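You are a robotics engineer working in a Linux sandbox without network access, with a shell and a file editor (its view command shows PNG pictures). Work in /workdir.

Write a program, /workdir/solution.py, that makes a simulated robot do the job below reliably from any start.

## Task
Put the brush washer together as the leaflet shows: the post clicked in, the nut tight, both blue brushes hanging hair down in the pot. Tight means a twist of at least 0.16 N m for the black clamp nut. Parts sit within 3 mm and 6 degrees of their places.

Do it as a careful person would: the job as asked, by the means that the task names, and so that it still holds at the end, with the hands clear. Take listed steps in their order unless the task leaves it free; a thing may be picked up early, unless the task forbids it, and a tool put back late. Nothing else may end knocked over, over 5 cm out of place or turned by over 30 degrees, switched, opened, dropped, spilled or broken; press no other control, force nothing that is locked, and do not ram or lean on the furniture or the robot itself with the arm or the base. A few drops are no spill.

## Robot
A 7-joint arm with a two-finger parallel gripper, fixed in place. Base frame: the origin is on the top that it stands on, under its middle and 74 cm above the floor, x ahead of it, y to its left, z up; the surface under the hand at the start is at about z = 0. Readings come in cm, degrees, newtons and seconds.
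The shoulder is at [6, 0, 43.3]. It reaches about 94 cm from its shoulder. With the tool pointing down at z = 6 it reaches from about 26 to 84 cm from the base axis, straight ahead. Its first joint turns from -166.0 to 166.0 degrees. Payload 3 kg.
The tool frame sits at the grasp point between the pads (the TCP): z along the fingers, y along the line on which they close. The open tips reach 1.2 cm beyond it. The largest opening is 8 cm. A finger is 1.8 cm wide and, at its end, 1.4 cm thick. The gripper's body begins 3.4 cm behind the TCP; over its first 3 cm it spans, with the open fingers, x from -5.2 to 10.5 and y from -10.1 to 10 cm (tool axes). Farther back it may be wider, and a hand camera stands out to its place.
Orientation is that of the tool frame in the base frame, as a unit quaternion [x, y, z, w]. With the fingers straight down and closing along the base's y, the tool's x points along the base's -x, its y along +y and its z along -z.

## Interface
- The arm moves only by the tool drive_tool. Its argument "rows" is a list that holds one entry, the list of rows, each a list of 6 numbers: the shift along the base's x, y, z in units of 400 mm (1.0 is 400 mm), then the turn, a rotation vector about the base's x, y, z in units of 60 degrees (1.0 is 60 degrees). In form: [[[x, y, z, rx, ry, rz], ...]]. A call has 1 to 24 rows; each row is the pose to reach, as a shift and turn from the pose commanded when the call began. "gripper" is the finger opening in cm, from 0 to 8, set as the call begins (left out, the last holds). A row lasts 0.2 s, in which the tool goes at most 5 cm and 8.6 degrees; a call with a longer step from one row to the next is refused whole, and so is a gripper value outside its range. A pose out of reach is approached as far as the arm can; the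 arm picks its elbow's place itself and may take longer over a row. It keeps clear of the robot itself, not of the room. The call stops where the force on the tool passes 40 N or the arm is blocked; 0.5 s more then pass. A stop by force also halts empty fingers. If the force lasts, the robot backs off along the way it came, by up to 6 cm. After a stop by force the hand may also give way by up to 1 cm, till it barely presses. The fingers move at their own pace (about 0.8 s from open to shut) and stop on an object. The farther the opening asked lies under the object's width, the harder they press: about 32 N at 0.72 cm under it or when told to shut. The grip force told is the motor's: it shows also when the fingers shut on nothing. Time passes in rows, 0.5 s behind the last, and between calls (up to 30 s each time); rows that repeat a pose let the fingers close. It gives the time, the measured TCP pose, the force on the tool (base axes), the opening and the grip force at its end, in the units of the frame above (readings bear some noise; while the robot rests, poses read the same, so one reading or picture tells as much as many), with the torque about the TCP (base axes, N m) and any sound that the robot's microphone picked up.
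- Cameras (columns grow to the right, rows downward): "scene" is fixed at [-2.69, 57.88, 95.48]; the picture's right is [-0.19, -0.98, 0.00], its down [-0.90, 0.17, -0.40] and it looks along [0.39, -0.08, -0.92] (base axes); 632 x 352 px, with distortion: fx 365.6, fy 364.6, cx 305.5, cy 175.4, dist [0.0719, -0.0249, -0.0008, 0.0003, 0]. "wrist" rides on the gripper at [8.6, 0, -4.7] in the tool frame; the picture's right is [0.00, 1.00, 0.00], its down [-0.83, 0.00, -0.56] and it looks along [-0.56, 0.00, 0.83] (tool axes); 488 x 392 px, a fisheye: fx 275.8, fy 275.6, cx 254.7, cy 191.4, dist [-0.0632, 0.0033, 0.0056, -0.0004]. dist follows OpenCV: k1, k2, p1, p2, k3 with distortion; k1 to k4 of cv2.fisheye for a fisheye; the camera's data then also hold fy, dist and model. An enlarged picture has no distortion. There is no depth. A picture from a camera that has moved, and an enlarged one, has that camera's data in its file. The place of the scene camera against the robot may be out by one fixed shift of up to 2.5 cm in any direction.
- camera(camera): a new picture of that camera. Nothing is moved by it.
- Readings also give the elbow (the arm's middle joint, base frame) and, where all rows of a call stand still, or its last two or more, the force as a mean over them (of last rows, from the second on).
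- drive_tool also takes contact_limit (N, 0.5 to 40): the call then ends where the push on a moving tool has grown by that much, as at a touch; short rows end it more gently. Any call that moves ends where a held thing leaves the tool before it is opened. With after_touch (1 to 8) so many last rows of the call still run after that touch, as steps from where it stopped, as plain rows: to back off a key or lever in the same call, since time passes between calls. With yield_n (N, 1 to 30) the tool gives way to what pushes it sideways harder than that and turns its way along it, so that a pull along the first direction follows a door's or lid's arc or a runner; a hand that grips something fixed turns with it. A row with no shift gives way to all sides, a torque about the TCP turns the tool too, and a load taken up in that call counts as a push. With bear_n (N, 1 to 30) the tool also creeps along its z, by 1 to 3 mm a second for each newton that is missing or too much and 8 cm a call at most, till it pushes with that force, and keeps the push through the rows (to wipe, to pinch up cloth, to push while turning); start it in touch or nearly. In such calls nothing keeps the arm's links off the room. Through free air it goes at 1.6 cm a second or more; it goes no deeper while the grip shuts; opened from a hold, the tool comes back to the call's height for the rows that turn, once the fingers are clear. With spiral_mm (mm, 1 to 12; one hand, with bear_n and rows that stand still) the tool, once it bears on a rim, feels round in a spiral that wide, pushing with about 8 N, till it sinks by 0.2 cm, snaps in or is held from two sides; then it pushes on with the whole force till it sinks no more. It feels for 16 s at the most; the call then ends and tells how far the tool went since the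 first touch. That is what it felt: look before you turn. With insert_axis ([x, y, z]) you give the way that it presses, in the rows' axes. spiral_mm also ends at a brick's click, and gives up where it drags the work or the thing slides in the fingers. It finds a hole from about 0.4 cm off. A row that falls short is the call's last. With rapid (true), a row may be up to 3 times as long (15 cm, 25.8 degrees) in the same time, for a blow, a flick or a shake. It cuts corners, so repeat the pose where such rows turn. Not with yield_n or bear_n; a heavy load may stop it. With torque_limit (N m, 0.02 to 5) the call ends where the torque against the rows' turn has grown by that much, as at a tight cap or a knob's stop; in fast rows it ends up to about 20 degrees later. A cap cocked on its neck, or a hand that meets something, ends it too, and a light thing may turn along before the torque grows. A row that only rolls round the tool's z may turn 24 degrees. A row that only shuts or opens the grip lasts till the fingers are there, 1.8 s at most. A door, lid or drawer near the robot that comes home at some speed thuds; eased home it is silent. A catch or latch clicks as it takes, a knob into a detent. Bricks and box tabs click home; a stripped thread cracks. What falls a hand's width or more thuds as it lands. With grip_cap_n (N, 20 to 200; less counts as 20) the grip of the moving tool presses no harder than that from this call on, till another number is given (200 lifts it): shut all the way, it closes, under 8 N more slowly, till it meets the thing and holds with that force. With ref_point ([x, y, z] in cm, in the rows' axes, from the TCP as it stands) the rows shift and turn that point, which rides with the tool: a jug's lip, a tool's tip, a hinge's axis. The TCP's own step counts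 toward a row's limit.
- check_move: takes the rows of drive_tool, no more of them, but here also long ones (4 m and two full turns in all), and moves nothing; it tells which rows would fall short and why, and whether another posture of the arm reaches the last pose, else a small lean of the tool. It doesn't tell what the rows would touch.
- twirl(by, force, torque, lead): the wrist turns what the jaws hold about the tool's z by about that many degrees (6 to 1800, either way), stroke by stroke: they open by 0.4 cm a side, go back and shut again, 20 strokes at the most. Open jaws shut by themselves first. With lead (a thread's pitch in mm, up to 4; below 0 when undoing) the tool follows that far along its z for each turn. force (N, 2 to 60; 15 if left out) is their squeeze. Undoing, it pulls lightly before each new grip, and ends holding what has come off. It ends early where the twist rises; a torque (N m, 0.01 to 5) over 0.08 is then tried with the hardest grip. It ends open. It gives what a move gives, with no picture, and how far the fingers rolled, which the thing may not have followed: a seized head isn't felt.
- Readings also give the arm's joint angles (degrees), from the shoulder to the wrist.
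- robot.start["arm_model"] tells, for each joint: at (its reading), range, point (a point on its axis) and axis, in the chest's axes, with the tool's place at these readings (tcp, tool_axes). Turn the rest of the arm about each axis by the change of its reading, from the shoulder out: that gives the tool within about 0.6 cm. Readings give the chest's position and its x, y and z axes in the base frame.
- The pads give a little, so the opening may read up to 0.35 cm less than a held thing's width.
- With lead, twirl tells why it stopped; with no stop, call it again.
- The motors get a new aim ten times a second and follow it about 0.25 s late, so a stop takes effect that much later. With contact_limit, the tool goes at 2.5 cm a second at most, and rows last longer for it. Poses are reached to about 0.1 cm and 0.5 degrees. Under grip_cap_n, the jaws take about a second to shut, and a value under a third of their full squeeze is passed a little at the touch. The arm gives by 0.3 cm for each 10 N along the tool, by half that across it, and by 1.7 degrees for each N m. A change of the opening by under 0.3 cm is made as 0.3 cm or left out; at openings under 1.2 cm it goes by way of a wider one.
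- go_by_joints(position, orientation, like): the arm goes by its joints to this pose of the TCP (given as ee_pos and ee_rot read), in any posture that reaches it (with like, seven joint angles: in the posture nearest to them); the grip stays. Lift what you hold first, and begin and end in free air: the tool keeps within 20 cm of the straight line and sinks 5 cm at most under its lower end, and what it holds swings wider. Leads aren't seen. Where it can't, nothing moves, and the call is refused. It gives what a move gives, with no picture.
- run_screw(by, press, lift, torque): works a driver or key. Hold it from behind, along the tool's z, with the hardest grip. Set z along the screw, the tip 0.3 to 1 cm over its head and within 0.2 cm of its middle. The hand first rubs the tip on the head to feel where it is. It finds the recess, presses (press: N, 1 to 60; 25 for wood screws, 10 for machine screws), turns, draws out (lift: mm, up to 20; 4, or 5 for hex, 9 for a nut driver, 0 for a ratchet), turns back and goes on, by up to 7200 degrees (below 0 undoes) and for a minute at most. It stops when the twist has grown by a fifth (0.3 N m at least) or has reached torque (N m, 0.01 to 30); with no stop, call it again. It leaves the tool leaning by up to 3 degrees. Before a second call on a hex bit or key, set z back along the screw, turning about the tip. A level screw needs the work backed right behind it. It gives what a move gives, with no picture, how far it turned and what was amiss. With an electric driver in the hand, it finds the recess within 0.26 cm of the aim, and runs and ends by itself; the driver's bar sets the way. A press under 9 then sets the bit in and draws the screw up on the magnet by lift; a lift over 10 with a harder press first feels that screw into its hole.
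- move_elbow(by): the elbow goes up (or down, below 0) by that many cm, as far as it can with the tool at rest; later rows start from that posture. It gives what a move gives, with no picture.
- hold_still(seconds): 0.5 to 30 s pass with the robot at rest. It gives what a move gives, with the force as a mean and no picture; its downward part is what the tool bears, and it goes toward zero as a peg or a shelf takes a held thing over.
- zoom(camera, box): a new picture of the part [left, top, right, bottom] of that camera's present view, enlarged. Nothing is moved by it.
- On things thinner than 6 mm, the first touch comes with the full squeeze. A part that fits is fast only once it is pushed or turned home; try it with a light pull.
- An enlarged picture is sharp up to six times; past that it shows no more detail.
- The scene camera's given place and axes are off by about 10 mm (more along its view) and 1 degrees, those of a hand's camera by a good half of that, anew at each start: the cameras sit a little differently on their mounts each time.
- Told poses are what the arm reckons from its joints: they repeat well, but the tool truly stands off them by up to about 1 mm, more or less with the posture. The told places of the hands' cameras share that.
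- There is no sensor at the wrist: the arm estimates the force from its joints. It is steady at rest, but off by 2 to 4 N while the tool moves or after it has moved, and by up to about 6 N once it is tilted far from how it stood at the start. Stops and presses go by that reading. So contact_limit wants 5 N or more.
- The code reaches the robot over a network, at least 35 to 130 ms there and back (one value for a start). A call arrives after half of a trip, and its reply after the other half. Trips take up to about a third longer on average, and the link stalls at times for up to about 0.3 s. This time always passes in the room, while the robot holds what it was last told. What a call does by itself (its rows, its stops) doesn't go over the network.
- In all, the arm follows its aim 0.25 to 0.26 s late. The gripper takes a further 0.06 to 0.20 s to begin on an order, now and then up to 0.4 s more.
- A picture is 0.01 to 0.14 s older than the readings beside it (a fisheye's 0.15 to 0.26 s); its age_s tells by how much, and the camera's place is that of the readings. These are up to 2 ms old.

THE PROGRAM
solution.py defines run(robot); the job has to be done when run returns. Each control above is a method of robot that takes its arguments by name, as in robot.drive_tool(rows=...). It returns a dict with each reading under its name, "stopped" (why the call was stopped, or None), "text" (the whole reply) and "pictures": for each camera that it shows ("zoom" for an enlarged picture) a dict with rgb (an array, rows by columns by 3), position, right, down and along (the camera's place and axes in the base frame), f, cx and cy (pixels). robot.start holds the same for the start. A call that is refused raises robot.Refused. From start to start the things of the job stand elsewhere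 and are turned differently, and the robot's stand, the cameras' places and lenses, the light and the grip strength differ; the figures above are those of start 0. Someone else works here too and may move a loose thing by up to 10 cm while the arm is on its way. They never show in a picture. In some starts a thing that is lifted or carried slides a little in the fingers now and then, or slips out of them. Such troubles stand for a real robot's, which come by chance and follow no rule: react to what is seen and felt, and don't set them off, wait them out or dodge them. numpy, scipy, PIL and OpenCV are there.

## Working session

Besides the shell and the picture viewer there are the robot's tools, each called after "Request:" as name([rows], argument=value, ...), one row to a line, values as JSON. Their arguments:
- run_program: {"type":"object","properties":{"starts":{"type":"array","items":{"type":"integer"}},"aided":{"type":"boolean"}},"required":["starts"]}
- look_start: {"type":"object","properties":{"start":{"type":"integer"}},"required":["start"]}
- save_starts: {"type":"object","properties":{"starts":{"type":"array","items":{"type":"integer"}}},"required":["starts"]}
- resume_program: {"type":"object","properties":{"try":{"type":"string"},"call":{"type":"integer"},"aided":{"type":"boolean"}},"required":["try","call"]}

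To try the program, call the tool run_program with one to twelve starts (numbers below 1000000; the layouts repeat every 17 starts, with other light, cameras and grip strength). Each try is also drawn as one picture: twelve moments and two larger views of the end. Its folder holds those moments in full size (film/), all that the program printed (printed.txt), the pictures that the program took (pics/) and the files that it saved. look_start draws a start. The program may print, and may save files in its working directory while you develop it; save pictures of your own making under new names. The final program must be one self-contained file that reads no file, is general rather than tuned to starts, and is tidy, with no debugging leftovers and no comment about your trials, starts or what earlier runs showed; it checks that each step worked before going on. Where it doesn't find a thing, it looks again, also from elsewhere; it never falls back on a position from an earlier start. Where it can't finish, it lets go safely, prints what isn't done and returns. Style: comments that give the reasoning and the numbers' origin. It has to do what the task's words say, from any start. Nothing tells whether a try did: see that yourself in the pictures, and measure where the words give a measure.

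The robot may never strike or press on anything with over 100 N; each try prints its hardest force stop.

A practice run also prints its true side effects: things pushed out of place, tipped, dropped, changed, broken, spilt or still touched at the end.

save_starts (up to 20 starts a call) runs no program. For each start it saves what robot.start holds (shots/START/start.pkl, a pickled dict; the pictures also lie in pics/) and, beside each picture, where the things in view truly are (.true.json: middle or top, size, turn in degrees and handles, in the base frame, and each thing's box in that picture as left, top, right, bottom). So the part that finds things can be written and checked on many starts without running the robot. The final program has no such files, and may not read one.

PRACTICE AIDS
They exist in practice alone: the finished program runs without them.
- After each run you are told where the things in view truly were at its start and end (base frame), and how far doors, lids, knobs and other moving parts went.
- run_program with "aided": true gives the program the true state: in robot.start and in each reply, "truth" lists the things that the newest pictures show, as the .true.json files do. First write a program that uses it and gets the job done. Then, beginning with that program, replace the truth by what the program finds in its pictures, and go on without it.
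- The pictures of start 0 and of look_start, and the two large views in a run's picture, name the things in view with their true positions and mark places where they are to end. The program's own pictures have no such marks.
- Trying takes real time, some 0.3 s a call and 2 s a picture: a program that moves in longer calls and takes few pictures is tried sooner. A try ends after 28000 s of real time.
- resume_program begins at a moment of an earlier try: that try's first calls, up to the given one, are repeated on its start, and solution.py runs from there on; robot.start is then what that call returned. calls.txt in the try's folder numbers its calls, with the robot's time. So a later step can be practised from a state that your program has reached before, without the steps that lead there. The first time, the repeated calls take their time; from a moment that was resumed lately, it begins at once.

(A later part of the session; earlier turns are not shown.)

```bash
cd /workdir && sed -n 1,260p src/70_job.py
```

```text
# ---------------------------------------------------------------- handling the parts

class Handling(NamedTuple):
    """How a kind of part is gripped and set in."""
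    # Where the TCP goes (x and z in the part's frame), and the width that the fingers read there.
    # The first spot serves to mount the part, the others only to move it to a handier place.
    spots: tuple
    spins: tuple                         # turns of the hand about the part's axis that grip it alike
    leans: tuple                         # and its leans about the closing line; large ones serve a fallen part
    opening: float                       # of the fingers, before and after the grip
    entry: float                         # how far above its seat it first meets the other parts
    slack: float                         # how far above its seat it may come to a stop once it is in
    catch: float                         # how far beside its seat it still finds its way in
    swing: float                         # how far it is apt to swing in the fingers between two looks
    sides: tuple = (0.0,)                # how far beside the spot the fingers close


def leans_to(most, step=15):
    return tuple(range(-most, most + 1, step))


HANDLING = {
    # The pot is wider than the fingers open, so it is taken by its wall.
    "pot": Handling(((0, 4.2, 0.4), (0, 5.9, 0.45)), ANY_SPIN, leans_to(45), opening=3.0,
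                    entry=0.8, slack=0.4, catch=0.15, swing=2, sides=(3.98, -3.98)),
    "sieve": Handling(((0, 6.1, 1.3),), ANY_SPIN, leans_to(140, 14), opening=3.0,
                      entry=5.8, slack=0.5, catch=0.2, swing=2),
    "post": Handling(((0, 9.25, 1.6), (0, 5.0, 1.6), (0, 1.0, 1.6)), (0, 90, 180, 270), leans_to(135), opening=4.0,
                     entry=1.4, slack=0.6, catch=0.2, swing=2),
    # The hanger's sides are parallel at its wide end only, far from its centre of weight.
    "hanger": Handling(((7.95, 1.0, 6.35),), (0, 180), leans_to(30, 10), opening=8.0,
                       entry=2.0, slack=0.4, catch=0.1, swing=8),
    # The nut slides over the stud's end till its thread bears, about 0.7 above its seat.
    "nut": Handling(((0, 1.55, 2.7), (0, 0.6, 2.7)), ANY_SPIN, leans_to(180), opening=5.0,
                    entry=1.1, slack=0.92, catch=0.11, swing=1),
    # A brush is taken across its collar; the hand then lies nearly level when the brush hangs.
    "brush": Handling(((0, 1.6, 1.25), (0, 4.5, 0.65), (0, -2.5, 0.65), (0, 7.4, 0.4)), tuple(range(0, 360, 15)),
                      (75, 82, 90, 105, -65, -75, -90, -105), opening=3.0, entry=8.5, slack=0.8, catch=0.2, swing=4),
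}
ORDER = ("pot", "sieve", "post", "hanger", "nut", "brush 1", "brush 2")
WASHER = ("foot", "pot", "sieve", "post", "hanger")      # what the fingers come close to at a seat
STANDOFF = 9.0                           # the hand looks at a part from this far back
HOVER = 3.0                              # a carried part clears what it is to enter by this much
TOUCH = 7.0                              # a touch, clear of the 4 N that the force errs by in motion
TWIST = 0.3                              # N m: the 0.16 asked for, and the 0.12 that the reading errs by
ATTEMPTS = 10                            # for each part
# Till the nut clamps it, the hanger droops as far as the play of its square hole lets it.
DROOP = shift(0.8) @ turn(y=6) @ shift(-0.8)
# Spots on a honeycomb, from the middle outwards; each point between them is within 1 of one.
PROBES = sorted(((1.5 * (a + b / 2), 1.3 * b) for a in range(-2, 3) for b in range(-2, 3) if abs(a + b) < 3),
                key=lambda spot: np.hypot(*spot))


class Job:
    def __init__(self, robot):
        self.robot, self.world = robot, World()
        self.planner = Planner(robot.start, self.world)
        self.arm = Arm(robot, self.planner)
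        self.eye = Eye(robot, self.arm)
        self.survey = Survey(self.arm, self.eye, self.world)
        self.mounted = self.survey.mounted
        self.unfastened = {"post", "nut"}
        self.origin = None               # where the held part was taken from
        self.width = 0.0                 # what the fingers should read on it
        self.bias = ITSELF               # what the pictures err by on the held part, in the tool frame
        self.shown = 0.0                 # the share of its edges that showed when it was gripped

    # ---- planning

    def seat(self, name):
        """The part's place in the foot's frame."""
        if kind(name) != "brush":
            return SEAT[name]
        holes = [self.mounted["hanger"] @ shift(x, y, HANGER_TOP) for x, y in HOLES]
        holes = [at for at in holes if all(gap(at, other) > 2 for other in self.mounted.values())]
        # The hole farther from the robot is filled first, while no other brush stands in the way.
        return max(holes, key=lambda at: gap(self.world["foot"] @ at, shift(*self.planner.shoulder)))

    def seats(self, name):
        """The seat, in all the turns that the part fits it in."""
        spins = (0,) if name == "hanger" else HANDLING[kind(name)].spins
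        return [self.seat(name) @ turn(z=spin) for spin in spins]

    def spare_places(self, name, resting):
        """Poses for the part on a free spot of the table, between the places where things first stood."""
        ground = self.survey.ground
        spots = np.array([a + (b - a) * part for a in ground for b in ground for part in (0.25, 0.5)])
        room = self.world.distance(spots, ("table", name))
        # The arm is most at ease about 50 cm from its shoulder.
        ease = np.minimum(room, 14) - 0.3 * np.abs(np.linalg.norm((spots - self.planner.shoulder)[:, :2], axis=1) - 50)
        return [shift(*spots[ease.argmax()]) @ turn(z=yaw) @ resting @ turn(z=spin)
                for yaw in ANY_SPIN for spin in (HANDLING[kind(name)].spins if tilt(resting) > 1 else (0,))]

    def grips(self, name, spot):
        """The tool poses that would grip the part at that spot, from above and clear of what it lies on."""
        how, pose = HANDLING[kind(name)], self.world[name]
        tips = [(x, y, FINGER_REACH) for x in (-FINGER_HALF, FINGER_HALF) for y in (-spot[2] / 2, spot[2] / 2)]
        tools = [pose @ shift(spot[0], 0, spot[1]) @ turn(z=spin) @ shift(y=side) @ fingers_down(0, lean)
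                 for spin in how.spins for side in how.sides for lean in how.leans]
        floor = self.world.table + 0.15 + REST_FLOOR * (kind(name) == "brush" and pose[2, 3] > self.world.table + 1.2)
        return [raised(tool, max(floor - carry(tool, tips)[:, 2].min(), 0))
                for tool in tools if tool[2, 2] < -0.6 and abs(tool[2, 1]) < 0.3]

    def ways_in(self, name, hold, places, joints):
        """Rates the hand's moves above each of the places, down to it and back from it.

        Gives the cost, index and first posture of the best."""
        how, goals = HANDLING[kind(name)], places @ inverse(hold)
        # The fingers have to open sideways.
        level = np.flatnonzero(np.abs(goals[:, 2, 1]) < np.abs(goals[:, 2, 1]).min() + 0.1)
        ways = [[raised(goal, how.entry + HOVER), goal, backed(goal, STANDOFF)] for goal in goals[level]]
        costs, postures = self.planner.rate(ways, joints, how.opening, (*WASHER, "block", "rest"), load_of({name: hold}))
        return costs.min(), level[costs.argmin()], postures[costs.argmin()]

    def plan(self, name, places, spot):
        """The tool pose, posture and width that best serve both to take the part and to set it in a place."""
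        how, world = HANDLING[kind(name)], self.world
        tools, beside = self.grips(name, spot), (name, "block", "rest") + WASHER * self.survey.on_washer(world[name])
        if not tools:
            return None
        costs, postures = self.planner.rate([[backed(tool, STANDOFF), tool, raised(tool, how.entry + HOVER)]
                                             for tool in tools], self.arm.joints, how.opening, beside)
        costs += [8 * (1 + tool[2, 2]) + 5 * abs(tool[2, 1]) for tool in tools]      # upright is best
        pose, options = world.pop(name), []
        for i in np.argsort(costs)[:np.isfinite(costs).sum()]:
            cost = self.ways_in(name, inverse(tools[i]) @ pose, places, postures[i])[0]
            if np.isfinite(cost):
                options.append((costs[i] + cost, i))
            if len(options) == 10:
                break
        world[name] = pose
        say("plan", name, [round(float(c), 1) for c, _ in sorted(options)[:1]], [ps(inverse(pose) @ tools[i]) for _, i in sorted(options)[:1]])
        return (tools[min(options)[1]], postures[min(options)[1]], spot[2]) if options else None

    # ---- watching

    def sight(self, name):
        """Measures a part from the standoff; gives what it was measured by, and the pictures."""
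        world, expected = self.world, self.world[name]
        # The bright steel of the post hardly shows against the table; the block that it stands in does.
        in_block = name == "post" and "block" in world and gap(expected, raised(world["block"], BLOCK_TOP)) < 0.8
        parts = {"block": shift(z=-BLOCK_TOP), name: ITSELF} if in_block else {name: ITSELF}
        views = self.eye.closer(self.eye.look(), parts, expected, world.but(*parts))
        pose, share = self.survey.follow(parts, expected, views)
        say("sight", name, round(share, 2), ps(inverse(expected) @ pose))
        if share < DOUBTFUL:
            raise Setback(f"the {name} is not where it was")
        world.update({part: pose @ at for part, at in parts.items()})
        if gap(pose, expected) > 2 or pose[:3, 0] @ expected[:3, 0] < 0.98:
            raise Setback(f"the {name} has moved")
        return parts, views

    def hold_in(self, view):
        """The held part as it should show, in the tool frame, and the sharpest picture of it."""
        parts = {name: self.bias @ hold for name, hold in self.arm.held.items()}
        return parts, self.eye.closer(view, parts, view.tool, self.world.but())[-1:]

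    def learn_bias(self, view):
        """Before the gripped part is lifted, whatever else the picture shows of it is the picture's error."""
        self.bias = ITSELF
        parts, views = self.hold_in(view)
        pose, self.shown = measure(views, parts, view.tool, (0.1, 0.1, 0.1, 0.5, 0.7, 0.7), self.world.but(),
                                   view.tool, 0.2)
        self.bias = inverse(view.tool) @ pose
        say("bias", round(self.shown, 2), ps(self.bias))

    def check_hold(self, view):
        """Corrects the held part's pose if it has moved in the fingers by more than the pictures err."""
        (name, hold), = self.arm.held.items()
        (parts, views), tool, swing = self.hold_in(view), view.tool, HANDLING[kind(name)].swing
        # The fingers let it slide downwards and swing about their closing line.  Only a brush is
        # turned over in the air, so that it may have slid another way before.
        frame = tool @ turn(y=np.degrees(np.arctan2(-tool[2, 0], -tool[2, 2])))
        sideways = (0, -0.35, 0.35) if kind(name) == "brush" else (0,)
        points = load_of({name: ITSELF})[:, :3]
        farthest = carry(tool @ hold, points)[:, 2].max() - tool[2, 3] + FINGER_REACH
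        rivals = nudges(x=sideways, z=np.arange(0, max(farthest, 0.4), 0.35),
                        about_y=np.arange(-(swing // 4), swing // 4 + 1) * 4)
        pose, share = measure(views, parts, tool, (0.02 + 0.4 * max(sideways), 0.03, 0.2, 0.4, swing / 3, 0.4),
                              self.world.but(), frame, 0.2, rivals, enough=0.9 * self.shown)
        seen = inverse(self.bias) @ inverse(tool) @ pose @ parts[name]
        say("hold", name, round(self.shown, 2), round(share, 2), self.arm.width, ps(seen @ inverse(hold)))
        moved = np.linalg.norm(carry(seen, points) - carry(hold, points), axis=1).max()
        if moved > 0.15 and share > max(0.7 * self.shown, DOUBTFUL):
            say("slip", name, ps(seen @ inverse(hold)))
            self.arm.held[name] = seen

    def well_gripped(self):
        """False if the fingers are on a thinner or thicker piece of the part than was meant."""
        return abs(self.arm.width - self.width) < 0.25

    def observe(self):
        """Checks the hold and, if enough of it is in sight, the washer's place."""
        world, view, foot = self.world, self.eye.look(), self.world["foot"]
        self.check_hold(view)
        if self.survey.washer_in_sight(view.tool) > IN_SIGHT:
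            parts = self.survey.landmarks()
            found = self.survey.track(self.eye.closer(view, parts, foot, world.but(*parts) | self.arm.carried))
            if not found or gap(world["foot"], foot) > 1.5:
                raise Setback("the washer is not where it was")

    def is_in(self, name, place, tolerance):
        """Whether the held part has come down into the place."""
        x, y, z = (self.arm.carried[name] - place)[:3, 3]
        say("miss", name, round(np.hypot(x, y), 2), round(z, 2))
        return np.hypot(x, y) < tolerance and -0.5 < z < HANDLING[kind(name)].slack

    def sits(self, name):
        """Whether the part, as last measured, is in its seat, with a margin to the 3 mm and 6 degrees asked for."""
        place = self.world["foot"] @ self.seat(name) @ (DROOP if name == "hanger" else ITSELF)
        # Only the sieve is free to stand off its middle; the others, once in, can't be far from it.
        return (name not in self.unfastened and tilt(inverse(place) @ self.world[name]) < 4.5
                and gap(place, self.world[name]) < (0.22 if name == "sieve" else 0.35))

    # ---- taking

    def take(self, name, tool, posture, width):
        how, arm, world = HANDLING[kind(name)], self.arm, self.world
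        grip = inverse(world[name]) @ tool
        arm.grip(how.opening)
        arm.travel(backed(tool, STANDOFF), posture)
        parts, views = self.sight(name)
        tool = world[name] @ grip
        if not (arm.line(backed(tool, 5), contact_limit=TOUCH) and arm.line(backed(tool, 0.4), 0.4, contact_limit=TOUCH)):
            raise Setback(f"the hand met something on its way to the {name}")
        # A second look from so much nearer tells depth from place, and shows that the part is still there.
        others = world.but(*parts)
        near = self.eye.closer(self.eye.look(), parts, world[name], others)
        pose, share = measure(views + near, parts, world[name], LEVEL, others, rivals=NEARER_OR_FARTHER)
        still = measure(near, parts, pose, (0.03,) * 6, others, reach=0.05)[1]
        say("near", name, round(share, 2), round(still, 2), ps(inverse(world[name]) @ pose))
        if min(share, still) < DOUBTFUL:
            raise Setback(f"the {name} is not between the fingers")
        world[name] = pose
        arm.aim = arm.pose
        if not arm.line(pose @ grip, 0.15, rest=1, contact_limit=TOUCH):
            arm.line(backed(arm.pose, 0.1))
        # Closing, the fingers centre the part between them and square it; the rest stays as it was.
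        x, _, z = (inverse(arm.pose) @ pose @ grip)[:3, 3]
        arm.grip(0)
        self.width = width
        say("width", name, arm.width, arm.force)
        if not self.well_gripped():
            raise Setback(f"the fingers closed to {arm.width:.1f} cm on the {name}")
        self.origin = world.pop(name)
        arm.held = {name: shift(x, 0, z) @ inverse(grip)}
        self.learn_bias(self.eye.look())

    def lift(self, name):
        """Lifts the held part straight up into free air, and further if it slides down in the fingers."""
        arm = self.arm
        for height in (HANDLING[kind(name)].entry + HOVER, HOVER):
            if self.world.distance(carry(arm.pose, arm.load[:, :3])).min() > HOVER / 2:
                return
            if not arm.line(raised(arm.aim, height), 0.8):
                raise Setback(f"the {name} is caught on something")
            self.check_hold(self.eye.look())

    def fetch(self, name):
        """Grips the part so that it can be mounted; if no grip serves, it is first laid down more handily."""
```

```bash
cd /workdir && sed -n 260,502p src/70_job.py; cat dev_log.py dev_run_job.py dev_run_drop.py
```

```text
        """Grips the part so that it can be mounted; if no grip serves, it is first laid down more handily."""
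        if name not in self.world:
            raise Setback(f"the {name} was not found")
        spots = HANDLING[kind(name)].spots
        for _ in range(3):
            if plan := self.plan(name, self.world["foot"] @ self.seats(name), spots[0]):
                return self.take(name, *plan)
            for resting, spot in itertools.product(rests(name), spots):
                places = self.spare_places(name, resting)
                if plan := self.plan(name, places, spot):
                    self.take(name, *plan)
                    self.set_aside(name, places)
                    break
            else:
                break
        raise Setback(f"the {name} can't be gripped where it is")

    # ---- setting down

    def way_to(self, name, places):
        """Which of the places the held part is best brought to, and the hand's pose and posture above it."""
        hold = self.arm.held[name]
        cost, choice, posture = self.ways_in(name, hold, places, self.arm.joints)
        if np.isinf(cost):
            raise Setback(f"the {name} can't be brought to its place as it is held")
        return choice, raised(places[choice] @ inverse(hold), HANDLING[kind(name)].entry + HOVER), posture

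    def vantage(self, above, posture):
        """If the hand and its load would hide the washer there: a pose and posture near by that show it."""
        if self.survey.washer_in_sight(above) > IN_SIGHT + 3:
            return []
        tools = [shift(*carry(turn(z=azimuth), (out, 0, up))) @ above
                 for azimuth in ANY_SPIN for out in (7, 13) for up in (-7, 0, 6)]
        costs, postures = self.planner.rate([[tool] for tool in tools], posture, self.arm.width,
                                            load=self.arm.load + (0, 0, 0, 2))
        for i in np.flatnonzero(np.isfinite(costs)):
            seen = self.survey.washer_in_sight(tools[i])
            costs[i] += 0.1 * gap(tools[i], above) - 0.15 * min(seen, 50) if seen > IN_SIGHT + 3 else np.inf
        say("vantage", round(costs.min(), 1), (tools[costs.argmin()] - above)[:3, 3].round(), self.survey.washer_in_sight(tools[costs.argmin()]))
        return [(tools[costs.argmin()], postures[costs.argmin()])] if np.isfinite(costs.min()) else []

    def settle(self, name, place):
        """Sets the held part down from above the place, which is a function since the washer may shift.

        Where it meets a rim it is lifted and tried beside: rubbing round would drag the washer along."""
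        how, arm = HANDLING[kind(name)], self.arm

        def goal(height, x=0.0, y=0.0):
            return shift(x * how.catch, y * how.catch, height) @ place() @ inverse(arm.held[name])

        # It stops once on the way, since a part that has slid in the fingers comes down sooner.
        arm.line(goal(how.entry + 1.2), 1.0, rest=1, contact_limit=2 * TOUCH)
        self.observe()
        # Steering from where the hand truly stands takes out what the arm falls short by.
        arm.aim = arm.pose
        for probe in PROBES:
            arm.line(goal(how.entry + 0.3, *probe), 1.0, rest=1, contact_limit=2 * TOUCH)
            if name == "hanger":
                # It swings up in the fingers before a touch is felt, so its square hole has to catch by itself.
                if arm.line(goal(1.1, *probe), 0.15, contact_limit=TOUCH):
                    arm.wobble(goal(0.35, *probe), 0.17)
                    say("wobble", arm.reply["stopped"], arm.force)
            touched = not arm.line(goal(-0.2 if name == "hanger" else -0.6, *probe), 0.15, contact_limit=TOUCH)
            say("lower", touched, round(arm.pose[2, 3] - goal(0)[2, 3], 2), ps(inverse(goal(0)) @ arm.pose), arm.force)
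            # The long parts may give way in the fingers, so the hand's height alone proves nothing for them.
            if how.swing > 2:
                self.observe()
            if self.is_in(name, place(), 0.8):
                return
            rise = goal(how.entry + 0.3)[2, 3] - arm.pose[2, 3]
            if not touched or rise < 0 or name == "hanger":
                break
            arm.line(raised(arm.pose, rise), 0.5)
            self.check_hold(self.eye.look())
        raise Setback(f"the {name} did not go into its place")

    def insert(self, name):
        """Carries the held part to the washer and sets it in."""
        arm, world, seats = self.arm, self.world, self.seats(name)
        self.lift(name)
        choice, above, posture = self.way_to(name, world["foot"] @ seats)
        for stop in self.vantage(above, posture) + [(above, posture)]:
            if self.well_gripped():
                arm.travel(*stop)
                self.observe()
        if not self.well_gripped():
            raise Setback(f"the {name} has slid out of its grip")
        self.settle(name, lambda: world["foot"] @ seats[choice])

    def set_aside(self, name, places):
        """Puts the held part down in one of the places."""
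        self.lift(name)
        choice, above, posture = self.way_to(name, places)
        self.arm.travel(above, posture)
        self.check_hold(self.eye.look())
        self.settle(name, lambda: places[choice])
        self.let_go(name)

    def put_back(self, name):
        """Returns the held part to where it was taken from or, failing that, lowers it onto whatever is below."""
        arm = self.arm
        with suppress(Setback):
            self.set_aside(name, [self.origin])
        if arm.held:
            arm.line(raised(arm.aim, self.world.table - arm.aim[2, 3]), 0.4, contact_limit=TOUCH)
            self.let_go(name)

    def let_go(self, name):
        """Opens the fingers and, if they are close to anything, draws them straight back."""
        arm = self.arm
        self.world.update(arm.carried)
        arm.held = {}
        arm.grip(max(arm.opening, HANDLING[kind(name)].opening))
        if self.planner.room(arm.pose[None], finger_balls(arm.width))[0] < HOVER:
            arm.line(backed(arm.aim, STANDOFF), 1.5)

    # ---- fastening

    def press_home(self):
        """Presses the post down ever harder, till it clicks."""
        arm = self.arm
        touch, resting = arm.aim, arm.force[2]
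        # The arm gives by 0.3 cm for each 10 N, and the click takes 25 N at the most.
        for depth in np.arange(0.3, 2.6, 0.15):
            if "snap" in arm.heard or arm.force[2] - resting > 30 or not arm.line(raised(touch, -depth), 0.1, rest=2):
                break
        say("press", arm.heard.strip(), arm.force, round(depth, 2))
        arm.line(raised(arm.aim, arm.pose[2, 3] - arm.aim[2, 3]), 0.2)
        if "snap" not in arm.heard:
            raise Setback("the post did not click in")

    def tighten(self):
        """Screws down the nut that sits on the stud, with the hand upright."""
        arm, how = self.arm, HANDLING["nut"]
        spot = how.spots[0][1] * UP
        upright = shift(*carry(arm.pose @ arm.held.pop("nut"), spot)) @ fingers_down(heading(arm.pose))
        if tilt(inverse(upright) @ arm.pose) > 2 or gap(upright, arm.pose) > 0.2:
            arm.grip(how.opening)
            arm.line(upright, 0.5, rest=1)
        seated = carry(self.world["foot"] @ SEAT["nut"], spot)[2]
        # It has six turns to go, and one call of the twirl makes at least two.
        for _ in range(6):
            reply = arm.note(self.robot.twirl(by=1800, force=15, torque=TWIST, lead=10 * PITCH))
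            arm.aim = arm.pose
            say("twirl", reply["fingers rolled"], reply["stopped"], round(arm.pose[2, 3] - seated, 2), ps(inverse(upright) @ arm.pose))
            if reply["stopped"] and "twist" not in reply["stopped"]:
                raise Setback(f"the nut could not be turned ({reply['stopped']})")
            if reply["stopped"] and arm.pose[2, 3] < seated + 0.55:
                return
            if arm.pose[2, 3] < seated - 0.3:
                break
        raise Setback("the nut did not come tight")

    # ---- the whole

    def assemble(self, name):
        """Brings the part from wherever it is to its seat, fastens it and lets it go."""
        if not self.arm.held:
            self.fetch(name)
        # A post or nut that is in already may be fast there, and is not pulled at.
        if name not in ("post", "nut") or not self.is_in(name, self.world["foot"] @ self.seat(name), 0.5):
            self.insert(name)
        if name == "post":
            self.press_home()
        if name == "nut":
            self.tighten()
        self.unfastened.discard(name)
        self.let_go(name)

    def confirm(self, name):
        """Counts the part as mounted if it is seen, from all round, to sit in its seat."""
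        seat = self.seat(name) @ (DROOP if name == "hanger" else ITSELF)
        if self.survey.examine(name, self.world["foot"] @ seat) < DOUBTFUL or not self.sits(name):
            raise Setback(f"the {name} does not sit as it should")
        # The nut has drawn the hanger level, and turned it as far as the play of its square hole allows.
        if name == "nut":
            self.mounted["hanger"] = SEAT["hanger"]
            if self.survey.examine("hanger", self.world["foot"] @ SEAT["hanger"]) > LIKELY:
                self.mounted["hanger"] = inverse(self.world["foot"]) @ self.world["hanger"]
            if tilt(self.mounted["hanger"]) > 3:
                self.unfastened.add(name)
                raise Setback("the nut does not clamp the hanger")
        self.mounted[name] = inverse(self.world["foot"]) @ self.world[name]
        self.survey.set_foot(self.world["foot"])

    def recover(self, name, attempt):
        """A part in the hand is tried twice more and then put back.  With the hand empty, it is looked for anew."""
        if self.arm.held and (attempt % 3 == 0 or not self.well_gripped()):
            self.put_back(name)
        if not self.arm.held:
            last = self.world.get(name, self.arm.pose)
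            self.let_go(name)
            self.survey.locate(name, last, self.seat(name))

    def mount(self, name, attempt):
        if attempt:
            self.recover(name, attempt)
        if not (attempt and name in self.world and self.sits(name)):
            self.assemble(name)
        self.confirm(name)
        # A brush that hung there before may have been jolted out.
        for other in [other for other in self.mounted if other != name and kind(other) == kind(name)]:
            del self.mounted[other]
            self.confirm(other)

    def carry_out(self):
        """Works through the steps, each as often as it needs, till all are done or one has no attempts left."""
        attempts = Counter()
        while todo := ["table"] * (not self.survey.ground) + [name for name in ORDER if name not in self.mounted]:
            step = todo[0]
            if attempts[step] == ATTEMPTS:
                return
            say("==", step, attempts[step])
            try:
                if step == "table":
                    self.survey.begin()
                else:
                    self.mount(step, attempts[step])
            except Setback as setback:
                print(f"Setback: {setback}.")
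                say("setback", setback)
            attempts[step] += 1

    def withdraw(self):
        """Puts down whatever is still held, and takes the hand well clear."""
        arm, anyway = self.arm, suppress(Setback, self.robot.Refused)
        for name in list(arm.held):
            with anyway:
                self.put_back(name)
        with anyway:
            arm.go([self.survey.high_up(self.survey.azimuth(arm.pose) + offset) for offset in (0, 30, -30)])


def run(robot):
    job = Job(robot)
    try:
        job.carry_out()
    except robot.Refused as refusal:
        print(f"The robot refused a call: {refusal}")
    finally:
        job.withdraw()
    left = [name for name in ORDER if name not in job.mounted]
    print(f"Not done: {', '.join(left)} not mounted." if left else "The brush washer is put together.")
# ---------------------------------------------------------------- development log
import pickle, time, traceback, sys
DROP=[]; SEED=0
LOG = []; TRUTH = []; STATE = []
def ps(P): return np.r_[P[:3,3],np.degrees(rotation_vectors(P[:3,:3]))].round(2).tolist()
class Tap:
    def __init__(s, r): s.r=r; s.start=r.start; s.Refused=r.Refused; s.n=0; s.job=None
    def __getattr__(s, k):
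        f=getattr(s.r,k)
        def g(**kw):
            if DROP and k=='go_by_joints' and s.job.arm.held and (name:=list(s.job.arm.held)[0]) in DROP:
              s.rnd=s.__dict__.get('rnd') or np.random.default_rng(int(s.start['ee_pos'][0]*100)%9973+SEED)
              if s.rnd.random()<.6:
                DROP.remove(name); to=np.array(kw['position'])-s.job.arm.aim[:3,3]; to*=min(s.rnd.uniform(.1,.7),14/np.linalg.norm(to)); sp=s.rnd.normal(0,5,3)
                s.r.drive_tool(rows=[[[*(to*q/40),*(sp*q/60)] for q in (1/3,2/3,1)]]); s.n+=1
                s.r.drive_tool(rows=[[[0.]*6]*4],gripper=min(s.job.arm.width+1.5,8)); s.n+=1; say('DROP',name)
                return s.drive_tool(rows=[[[0.]*6]],gripper=0)
            o=f(**kw); s.n+=1
            if 'truth' in o: TRUTH.append((s.n,o['truth']))
            LOG.append(('call',s.n,k,{a:b for a,b in kw.items() if a!='rows'},{a:b for a,b in o.items() if a not in('pictures','truth')}))
            if s.job: STATE.append((s.n,dict(s.job.world),dict(s.job.arm.held)))
            return o
        return g
VIEWS=[]
_vi=View.__init__
def _v(self,picture,tool,mount,width):
    _vi(self,picture,tool,mount,width)
    if sys._getframe(1).f_code.co_name=="would_see": return
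    self.id=len(VIEWS); VIEWS.append(({**picture,'rgb':cv2.imencode('.png',picture['rgb'])[1]},tool,width,None)); LOG.append(('view',self.id))
View.__init__=_v
_me=measure
def measure(views,parts,pose,spread,things,frame=None,reach=0.3,rivals=(),enough=0.8):
    o=_me(views,parts,pose,spread,things,frame,reach,rivals,enough); LOG.append(('measure',[v.id for v in views],dict(parts),pose,np.array(spread),dict(things),frame,reach,o)); return o
_se=search
def search(parts,resting,views,world,screens,middle,reach,grain=0.5):
    spins=None; o=_se(parts,resting,views,world,screens,middle,reach,grain); LOG.append(('search',[v.id for v in views],dict(parts),resting,dict(screens),middle,reach,grain,spins,o)); return o
def say(*a): LOG.append(('say',' '.join(str(x) for x in a)))
def dump(eye,world): pickle.dump(dict(log=LOG,views=VIEWS,truth=TRUTH,state=STATE,mount=eye.mount,told=eye.told,world=dict(world),table=world.table),open('log.pkl','wb'))
_run=run; _ji=Job.__init__
def _j(s,robot): _ji(s,robot); robot.job=s
Job.__init__=_j
def run(robot):
    robot=Tap(robot); t0=time.process_time()
    try: _run(robot)
    except Exception as e: say(traceback.format_exc()); print(repr(e))
    say('cpu',round(time.process_time()-t0)); dump(robot.job.eye,robot.job.world)
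_run=run; _ji=Job.__init__
def _j(s,robot): _ji(s,robot); robot.job=s
Job.__init__=_j
def run(robot):
    robot=Tap(robot); t0=time.process_time()
    try: _run(robot)
    except Exception as e: say(traceback.format_exc()); print(repr(e))
    say('cpu',round(time.process_time()-t0)); dump(robot.job.eye,robot.job.world)
DROP=['pot','sieve','post']*2; SEED=1; ORDER=ORDER[:3]
```

```bash
cd /workdir && cat src/40_see.py src/45_find.py src/50_eye.py
```

```text
# ---------------------------------------------------------------- pictures

def nudge(x):
    """The small change of pose given as a shift and a rotation vector."""
    return shift(*x[:3]) @ turn(*x[3:6])


def hand_solids(width):
    """What the hand hides from its own camera, in the tool frame: pads, their holders and the body."""
    fingers = [box(half_x, (outer - inner) / 2, back, front, y=side * (width + inner + outer) / 2)
               for side in (-1, 1)
               for half_x, inner, outer, back, front in ((1.0, -0.05, 1.5, -1.3, 1.3), (1.1, 0.5, 3.0, -3.4, -0.6))]
    return fingers + [box(1.5, 10.2, -12, -3.55)]


def colours_of(rgb):
    """Maps, 0 to 1, of how well each pixel has the colours of the parts.  The bare table counts as white."""
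    rgb = cv2.GaussianBlur(rgb.astype(np.float32), (0, 0), 0.7)
    least = rgb.min(2)
    low, high = np.percentile(least, (70, 95))
    red, green, blue = np.moveaxis(rgb / np.maximum(rgb[(least >= low) & (least <= high)].mean(0), 1), 2, 0)
    light = (red + green + blue) / 3 + 0.02
    warm, yellow = (red - green) / light, (green - blue) / light

    def ramp(values, none, full):
        return np.clip((values - none) / (full - none), 0, 1)

    # The limits lie between what the parts, and the floor and furniture, showed under many lights.
    return {"green": ramp(warm, -0.02, -0.15) * ramp(yellow, -0.25, -0.1), "red": ramp(warm, 0.35, 0.7),
            "blue": ramp(yellow, -0.1, -0.35), "wood": ramp(yellow, 0.1, 0.17) * ramp(warm, 0.6, 0.35) * (warm > 0),
            "black": ramp(light, 0.6, 0.35) * ramp(np.hypot(warm, yellow), 0.4, 0.2),
            "brown": ramp(warm, 0.08, 0.25), "grey": ramp(np.hypot(warm, yellow), 0.25, 0.12)}


class View:
    """A picture of the hand camera, with the tool's pose and what the hand hid at that time."""

    def __init__(self, picture, tool, mount, width):
        self.picture, self.tool, self.mount, self.width = picture, tool, mount, width
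        self.size = np.array(picture["rgb"].shape[1::-1])
        self.fisheye = "dist" in picture     # an enlargement has no distortion
        self.hand = hand_solids(width)

    @cached_property
    def image(self):
        # The square root evens out the grain between dark and bright.
        return cv2.GaussianBlur(np.sqrt(self.picture["rgb"].astype(np.float32) / 255), (0, 0), 0.7)

    @cached_property
    def colours(self):
        return colours_of(self.picture["rgb"])

    @property
    def camera(self):
        return self.tool @ self.mount

    def project(self, points):
        """Pixels of points in the camera's frame."""
        lens = self.picture
        if not self.fisheye:
            return lens["f"] * points[..., :2] / np.maximum(points[..., 2:], 0.1) + (lens["cx"], lens["cy"])
        side = np.hypot(points[..., 0], points[..., 1]) + 1e-9
        angle = np.arctan2(side, points[..., 2])
        bent = angle * np.polyval([*lens["dist"][::-1], 1], angle ** 2) / side
        # The fisheye counts from the corner of its first pixel, the arrays from that pixel's middle.
        return points[..., :2] * bent[..., None] * (lens["f"], lens["fy"]) + (lens["cx"] - 0.5, lens["cy"] - 0.5)

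    def pixels(self, points):
        return self.project(carry(inverse(self.camera), points))

    def covers(self, pixels):
        """Whether pixels lie in the picture, and off the fisheye's dark corners."""
        inside = ((pixels > 3) & (pixels < self.size - 4)).all(-1)
        if self.fisheye:
            inside &= np.linalg.norm(pixels - (self.picture["cx"], self.picture["cy"]), axis=-1) < FISHEYE_RIM
        return inside

    def shows(self, points, things):
        """Whether points are in the picture and not behind the hand or one of the things."""
        seen = self.covers(self.pixels(points))
        screens = [(self.tool, self.hand)] + [(pose, bodies(name)) for name, pose in things.items()]
        for pose, solids in screens:
            back = inverse(pose)
            local, eye = carry(back, points), carry(back, self.camera[:3, 3])
            for solid in solids:
                seen &= ~solid.hides(local, eye)
        return seen

    def open_to(self, things):
        """The map of a fisheye's pixels that neither the hand nor one of the things covers."""
        lens = self.picture
        columns, rows = (np.linspace(1, side - 2, side // 3) for side in self.size)
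        bent = (np.stack(np.meshgrid(columns, rows), -1).reshape(-1, 2) - (lens["cx"], lens["cy"])) / lens["f"]
        angle = wanted = np.linalg.norm(bent, axis=1, keepdims=True)
        for _ in range(6):
            angle = wanted / np.polyval([*lens["dist"][::-1], 1], angle ** 2)
        far = carry(self.camera, 300 * np.c_[np.sin(angle) * unit(bent), np.cos(angle)])
        mask = self.shows(far, things).reshape(len(rows), len(columns)).astype(np.uint8)
        return cv2.erode(cv2.resize(mask, tuple(self.size), interpolation=cv2.INTER_NEAREST), np.ones((5, 5)))

    def edge_map(self, blur):
        """For each pixel the edge near it, as a vector of twice its angle, about 1 long if it is clear."""
        down, right = (slope - cv2.GaussianBlur(slope, (0, 0), 4) for slope in np.gradient(self.image, axis=(0, 1)))
        xx, xy, yy = (right * right).sum(2), (right * down).sum(2), (down * down).sum(2)
        doubled = np.stack([xx - yy, 2 * xy], -1) / (xx + yy + FAINT ** 2)[..., None]
        return cv2.GaussianBlur(doubled, (0, 0), blur) * np.hypot(1, 0.6 * blur)

    def outline(self, name, pose, things, spacing=None):
        """The edges of a thing that should show: points and directions, in its own frame."""
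        eye = carry(inverse(pose), self.camera[:3, 3])
        spacing = spacing or 5 * np.linalg.norm(eye) / self.picture["f"]      # five pixels
        points, ways = (np.concatenate(each) for each in
                        zip(*(solid.edges(eye, spacing) for solid in SOLIDS[kind(name)])))
        seen = self.shows(carry(pose, points), {**things, name: pose})
        return points[seen], ways[seen]

    def across(self, points, ways):
        """Pixels of edge points given in the camera's frame, and the directions square to the edges."""
        pixels = self.project(points)
        return pixels, unit(self.project(points + 0.02 * ways) - pixels)[..., ::-1] * (-1, 1)

    def seek(self, pixels, normals, reach):
        """Offsets along the normals to the best edge within reach pixels, and that edge's contrast."""
        steps = np.linspace(-1, 1, 25) * (reach + 1)
        stride = steps[1] - steps[0]
        spots = (pixels[:, None, None] + normals[:, None, None] * steps[:, None, None]
                 + normals[:, None, None, ::-1] * (-1, 1) * np.arange(-2, 3)[:, None]).astype(np.float32)
        spots = spots.reshape(len(pixels), -1, 2)
        profile = cv2.remap(self.image, spots, None, cv2.INTER_LINEAR, borderMode=cv2.BORDER_REPLICATE)
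        profile = profile.reshape(len(pixels), len(steps), 5, 3).mean(2)
        slope = np.linalg.norm(np.gradient(profile, axis=1), axis=2) / min(stride, 1)
        before, here, after = slope[:, :-2], slope[:, 1:-1], slope[:, 2:]
        # Of several edges a near one is preferred, unless it is much fainter.
        merit = ((here >= before) & (here > after)) * here * np.exp(-2 * (steps[1:-1] / reach) ** 2)
        best = np.arange(len(pixels)), merit.argmax(1)
        fine = 0.5 * (before - after)[best] / np.minimum((before - 2 * here + after)[best], -1e-9)
        return steps[1:-1][best[1]] + stride * fine.clip(-1, 1), here[best] * (merit[best] > 0)


FISHEYE_RIM = 255                        # pixels from the middle
CROWD = 25                               # edge points of one direction that count in full
FAINT = 0.012                            # an edge's least slope per pixel, about twice the grain's


def fit(views, place, spread, reach, things):
    """Finds the unknowns that lay the edges of things on those in the pictures.

    place(x, view) gives the things' poses by name, and the camera's pose.  The unknowns are expected
    within spread of zero, the edges within reach cm of where they then lie.  Also gives the share of
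    the edges that were found."""
    spread = np.array(spread, float)
    x = np.zeros(len(spread))
    outlines = [{name: view.outline(name, pose, {**things, **poses}) for name, pose in poses.items()}
                for view in views for poses in [place(x, view)[0]]]
    used = [(view, outline) for view, outline in zip(views, outlines) if sum(len(p) for p, _ in outline.values()) > 5]
    if not used:
        return x, 0.0

    def seen(x, view, outline):
        poses, camera = place(x * spread, view)
        frames = {name: inverse(camera) @ pose for name, pose in poses.items()}
        return (np.concatenate([carry(frames[name], points) for name, (points, _) in outline.items()]),
                np.concatenate([ways @ frames[name][:3, :3].T for name, (_, ways) in outline.items()]))

    for scale in reach * 0.62 ** np.arange(8):
        normal, pull, found, total = np.eye(len(x)), -x, 0, 0
        for view, outline in used:
            points, ways = seen(x, view, outline)
            pixels, normals = view.across(points, ways)
            per_cm = view.picture["f"] / np.median(np.linalg.norm(points, axis=1))
            span = max(scale * per_cm, 2.0)
            offsets, contrast = view.seek(pixels, normals, span)
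            slopes = np.stack([((view.project(seen(x + 0.01 * step, view, outline)[0]) - pixels) * normals).sum(1)
                               for step in np.eye(len(x))], 1) / 0.01
            # Edges that run alike tell much the same, so those of a rare direction are worth more.
            worth = np.minimum(CROWD / ((normals @ normals.T) ** 32).sum(1), 1)
            # Neighbouring points err alike, so each counts as good to a pixel or to 0.2 mm only.
            error = max(1.0, 0.02 * per_cm, span / 3)
            weights = worth * np.clip(contrast / FAINT - 0.7, 0, 2) / 2 / (1 + (2 * offsets / error) ** 2) / error ** 2
            normal += slopes.T @ (slopes * weights[:, None])
            pull += slopes.T @ (offsets * weights)
            found += worth @ ((contrast > FAINT) & (np.abs(offsets) < max(1.0, 0.03 * per_cm)))
            total += worth.sum()
        x = x + np.linalg.solve(normal, pull)
    # A handful of points proves little, however well they fit.
    return x * spread, found / (total + 10)


# ---------------------------------------------------------------- finding things

class Looks:
    """What a thing shows to an eye, in its own frame: edges, and spots of known colour."""

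    def __init__(self, parts, eye, seen=None):
        """parts gives the poses of the thing's parts by name; seen tells which points nothing else hides."""
        def shown(points):
            hidden = [solid.hides(carry(inverse(pose), points), carry(inverse(pose), eye))
                      for name, pose in parts.items() for solid in bodies(name)]
            return ~np.any(hidden + [np.zeros(len(points), bool) if seen is None else ~seen(points)], 0)

        points, ways, self.spots = [], [], []
        for name, pose in parts.items():
            for solid in SOLIDS[kind(name)]:
                edge, way = solid.edges(carry(inverse(pose), eye), 0.4)
                keep = shown(carry(pose, edge))
                points.append(carry(pose, edge[keep]))
                ways.append(way[keep] @ pose[:3, :3].T)
                if solid.colour and keep.any():
                    inward = edge[keep] + 0.4 * (edge[keep].mean(0) - edge[keep])
                    self.spots += [(solid.colour, spot) for spot in carry(pose, evenly(inward, 8))]
        self.points, self.ways = evenly(np.concatenate(points), 120), evenly(np.concatenate(ways), 120)


def pick_out(image, pixels):
    """The image's values at the pixels, and zero outside it."""
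    flat = pixels.reshape(-1, 2).astype(np.float32)
    values = [cv2.remap(image, chunk[None], None, cv2.INTER_NEAREST)[0]
              for chunk in np.array_split(flat, len(flat) // 30000 + 1)]
    return np.concatenate(values).reshape(*pixels.shape[:-1], *image.shape[2:])


def likeness(looks, poses, views, masks, grain, most=120):
    """For each pose, 0 to 1, how well the pictures show the thing there, give or take grain cm."""
    points, ways = evenly(looks.points, most), evenly(looks.ways, most)
    spots = [looks.spots[i] for i in evenly(np.arange(len(looks.spots)), most // 2)]
    edge, edge_seen, paint, paint_seen = np.zeros((4, len(poses)))
    for view, mask in zip(views, masks):
        frames = (inverse(view.camera) @ poses).astype(np.float32)
        turns, origins = frames[:, :3, :3].swapaxes(1, 2), frames[:, None, :3, 3]
        pixels, normals = view.across(points.astype(np.float32) @ turns + origins, ways.astype(np.float32) @ turns)
        blur = 0.4 * grain * view.picture["f"] / np.median(np.linalg.norm(origins, axis=2))
        doubled, seen = pick_out(view.edge_map(max(blur, 0.8)), pixels), pick_out(mask, pixels)
        x, y = np.moveaxis(normals, -1, 0)
        edge += (seen * (doubled[..., 0] * (x * x - y * y) + doubled[..., 1] * 2 * x * y).clip(-0.3, 1)).mean(1)
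        edge_seen += seen.mean(1)
        for colour, spot in spots:
            pixel = view.project(spot @ turns + origins[:, 0])
            seen = pick_out(mask, pixel) / len(spots)
            paint += seen * pick_out(view.colours[colour], pixel)
            paint_seen += seen
    # What only a part of one picture bears out counts for less than what several agree on.
    return edge.clip(0) / (edge_seen + 0.3) * (paint / (paint_seen + 0.1) if spots else 1)


def polish(looks, poses, views, masks, grain, spread, axes=np.eye(3)):
    """The likeliest pose, and its likeness, in an ever finer random search round the given ones.

    spread tells how far to search along and about each of the axes."""
    random = np.random.default_rng(0)
    for scale in (1, 0.4, 0.16):
        poses = np.resize(poses[:100], (1500, 4, 4))
        moves = random.normal(size=(1500, 6)) * spread * scale
        moves[:100] = 0
        poses[:, :3, 3] += moves[:, :3] @ axes.T
        poses[:, :3, :3] = Rotation.from_rotvec(moves[:, 3:] @ axes.T, degrees=True).as_matrix() @ poses[:, :3, :3]
        scores = likeness(looks, poses, views, masks, grain * np.sqrt(scale))
        poses = poses[np.argsort(-scores)]
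    return poses[0], scores.max()


def search(parts, resting, views, world, screens, middle, reach, grain=0.5):
    """The likeliest pose, and its likeness, of a thing on the table within reach of a middle.

    resting is its pose on a table at height 0, but for where it stands and how it is turned."""
    looks = Looks(parts, carry(inverse(resting), 60 * UP))
    spins = not set(parts) <= set(ROUND) or abs(resting[2, 2]) < 0.99
    views = [view for view in views if view.fisheye]
    masks = [view.open_to(screens) for view in views]
    # Only where the pictures show the colour of its first spot can that spot be.
    colour, anchor = looks.spots[0]
    anchor = carry(resting, anchor)
    steps = np.arange(-reach, reach + grain, grain)
    places = np.stack(np.meshgrid(middle[0] + steps, middle[1] + steps, anchor[2] + world.table), -1).reshape(-1, 3)
    seen, painted = np.zeros((2, len(places)))
    for view, mask in zip(views, masks):
        pixels = view.pixels(places)
        seen += pick_out(mask, pixels)
        painted += pick_out(mask * view.colours[colour], pixels)
    places = places[painted > 0.3 * np.maximum(seen, 1)]
    places = places[world.distance(places, {"table", "unknown"} | (set(world) - set(screens))) > 0.4]
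    if not len(places):
        return None, 0.0
    radius = np.linalg.norm((carry(resting, looks.points) - anchor)[:, :2], axis=1).mean()
    yaws = np.linspace(0, 360, int(2 * np.pi * radius / grain) if spins else 1, endpoint=False)
    turned = np.array([turn(z=yaw) @ shift(*-anchor) @ resting for yaw in yaws])
    places = evenly(places, 200000 // len(yaws))
    poses = np.repeat(turned, len(places), 0)
    poses[:, :3, 3] += np.tile(places, (len(yaws), 1))
    poses = poses[np.argsort(-likeness(looks, poses, views, masks, grain, 16))[:2500]]
    poses = poses[np.argsort(-likeness(looks, poses, views, masks, grain))]
    return polish(looks, poses, views, masks, grain, np.array([0.6, 0.6, 0, 0, 0, 35 * spins / radius]) * grain)


def tumble(parts, pose, views, screens):
    """The likeliest pose near a level one, for a thing that may lean on something."""
    views = [view for view in views if view.fisheye]
    looks, masks = Looks(parts, carry(inverse(pose), pose[:3, 3] + 60 * UP)), [view.open_to(screens) for view in views]
    for grain in (1.0, 0.5):
        pose, _ = polish(looks, [pose], views, masks, grain, np.array([1, 1, 1, 13, 13, 13]) * grain)
    return pose


def calibrate(views, foot, world):
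    """The camera's true place on the hand, and the foot's pose, from pictures of the foot from many sides."""
    corners = np.c_[SOLIDS["foot"][0].corners, np.full(4, FOOT_TOP)]
    # The foot lies flat, on a table at height zero as far as the arm can tell; the camera is off by about 0.5 cm and 0.7 degrees.
    spread = np.array([2, 2, 0.04, 0.03, 0.03, 4, 0.5, 0.5, 0.5, 0.7, 0.7, 0.7])
    sightings = []
    for view in views:
        pose, score = search({"foot": ITSELF}, ITSELF, [view], world, {}, foot[:2, 3], 12)
        if score > 0.25 and pose[:3, 0] @ foot[:3, 0] > 0.95:
            x, _ = fit([view], lambda x, v: ({"foot": pose @ nudge(x)}, v.camera), [1, 1, 1, 1, 1, 2], 0.6, {})
            sightings.append((view, view.pixels(carry(pose @ nudge(x), corners))))

    def misses(x):
        pose, slip = foot @ nudge(x * spread), nudge((x * spread)[6:])
        return np.concatenate([x] + [(view.project(carry(inverse(view.camera @ slip) @ pose, corners)) - pixels).ravel()
                                     for view, pixels in sightings])

    # The foot tells how the camera is turned.  The finger pads, so much nearer, tell where it sits.
    of_pads = [copy.copy(view) for view in views]
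    for view in of_pads:
        view.hand = []

    def place(x, view):
        pads = {f"pad {side}": view.tool @ np.diag([1, side, 1, 1]) @ shift(y=view.width / 2) for side in (1, -1)}
        return pads if view in of_pads else {"foot": foot @ nudge(x)}, view.camera @ slip @ nudge(x[6:])

    x = least_squares(misses, np.zeros(12), loss="soft_l1").x * spread
    foot, slip = foot @ nudge(x), nudge(x[6:])
    for reach in (0.4, 0.2):
        x, share = fit(views + of_pads, place, spread, reach, {})
        foot, slip = foot @ nudge(x), slip @ nudge(x[6:])
    return views[0].mount @ slip, foot, share

# ---------------------------------------------------------------- the hand camera

def camera_pose(picture):
    pose = shift(*picture["position"])
    pose[:3, :3] = Rotation.from_matrix(np.c_[picture["right"], picture["down"], picture["along"]]).as_matrix()
    return pose


class Eye:
    """Takes pictures with the hand camera and measures things in them."""

    def __init__(self, robot, arm):
        self.robot, self.arm = robot, arm
        self.told = inverse(arm.pose) @ camera_pose(robot.start["pictures"]["wrist"])
        self.mount = self.told.copy()    # shared by all views, so that calibrating it corrects them all

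    def look(self):
        # A picture is older than the readings, so the arm has to stand for a moment.
        self.arm.note(self.robot.hold_still(seconds=0.5))
        picture = self.robot.camera(camera="wrist")["pictures"]["wrist"]
        # The camera's axes are told with more digits than the tool's.
        tool = camera_pose(picture) @ inverse(self.told)
        tool[:3, 3] = self.arm.pose[:3, 3]
        return View(picture, tool, self.mount, self.arm.width)

    def closer(self, view, parts, pose, things):
        """The view and, if the parts are small in it, an enlargement of them."""
        poses = {name: pose @ at for name, at in parts.items()}
        pixels = np.concatenate([view.pixels(carry(at, view.outline(name, at, {**things, **poses})[0]))
                                 for name, at in poses.items()])
        if len(pixels) < 10:
            return [view]
        # Past six times an enlargement shows no more detail.
        half = max(np.ptp(pixels, axis=0).max() / 2 + 10, view.size[0] / 12)
        if half > 0.42 * view.size[1]:
            return [view]
        middle = np.clip((pixels.min(0) + pixels.max(0)) / 2, half, view.size - half)
        corners = np.r_[middle - half, middle + half].astype(int).tolist()
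        picture = self.robot.zoom(camera="wrist", box=corners)["pictures"]["zoom"]
        return [view, View(picture, view.tool, self.mount, self.arm.width)]

    def would_see(self, tool, parts, things):
        """How many cm of the parts' edges a picture from that tool pose would show."""
        view = View(self.robot.start["pictures"]["wrist"], tool, self.mount, self.arm.width)
        things = {**things, **parts, **self.arm.holding(tool)}
        return sum(len(view.outline(name, pose, things, 0.5)[0]) / 2 for name, pose in parts.items())

    def facing(self, point, yaw, lean, distance, off=15.0):
        """The tool pose from which the point is that far away, off degrees from the fingers' direction."""
        sight = distance * np.array([-np.sin(np.radians(off)), 0, np.cos(np.radians(off))])
        return shift(*point) @ fingers_down(yaw, lean) @ shift(*-(self.mount[:3, 3] + sight))


def nudges(x=(0,), y=(0,), z=(0,), about_y=(0,), about_z=(0,)):
    """All changes of pose that combine these shifts and turns."""
    return np.array([n for n in itertools.product(x, y, z, (0,), about_y, about_z) if any(n)], float)


def likelier(kept, rival):
    """Of two measurements the one that begins from the known pose, unless the other is clearly better."""
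    return rival if rival[1] > kept[1] + 0.08 else kept


def measure(views, parts, pose, spread, things, frame=None, reach=0.3, rivals=(), enough=0.8):
    """The pose that fits the pictures best, and the share of its edges that they show.

    The spread is along and about the axes of the frame; if none is given, x points level away from
    the last camera and z up.  An edge easily locks on to its neighbour, so a fit whose share is
    not enough is begun anew from each of the rival nudges."""
    if frame is None:
        x, y, _ = (pose - views[-1].camera)[:3, 3]
        frame = shift(*pose[:3, 3]) @ turn(z=np.degrees(np.arctan2(y, x)))

    def fitted(start):
        def moved(x):
            return frame @ nudge(start + x) @ inverse(frame) @ pose

        x, share = fit(views, lambda x, view: ({name: moved(x) @ at for name, at in parts.items()}, view.camera),
                       spread, reach, things)
        return moved(x), share

    kept = fitted(np.zeros(6))
    if kept[1] > enough or not len(rivals):
        return kept
    return likelier(kept, max(map(fitted, rivals), key=lambda rival: rival[1]))


NEARER_OR_FARTHER = nudges(x=(-0.6, -0.4, -0.2, 0.2, 0.4, 0.6))
```

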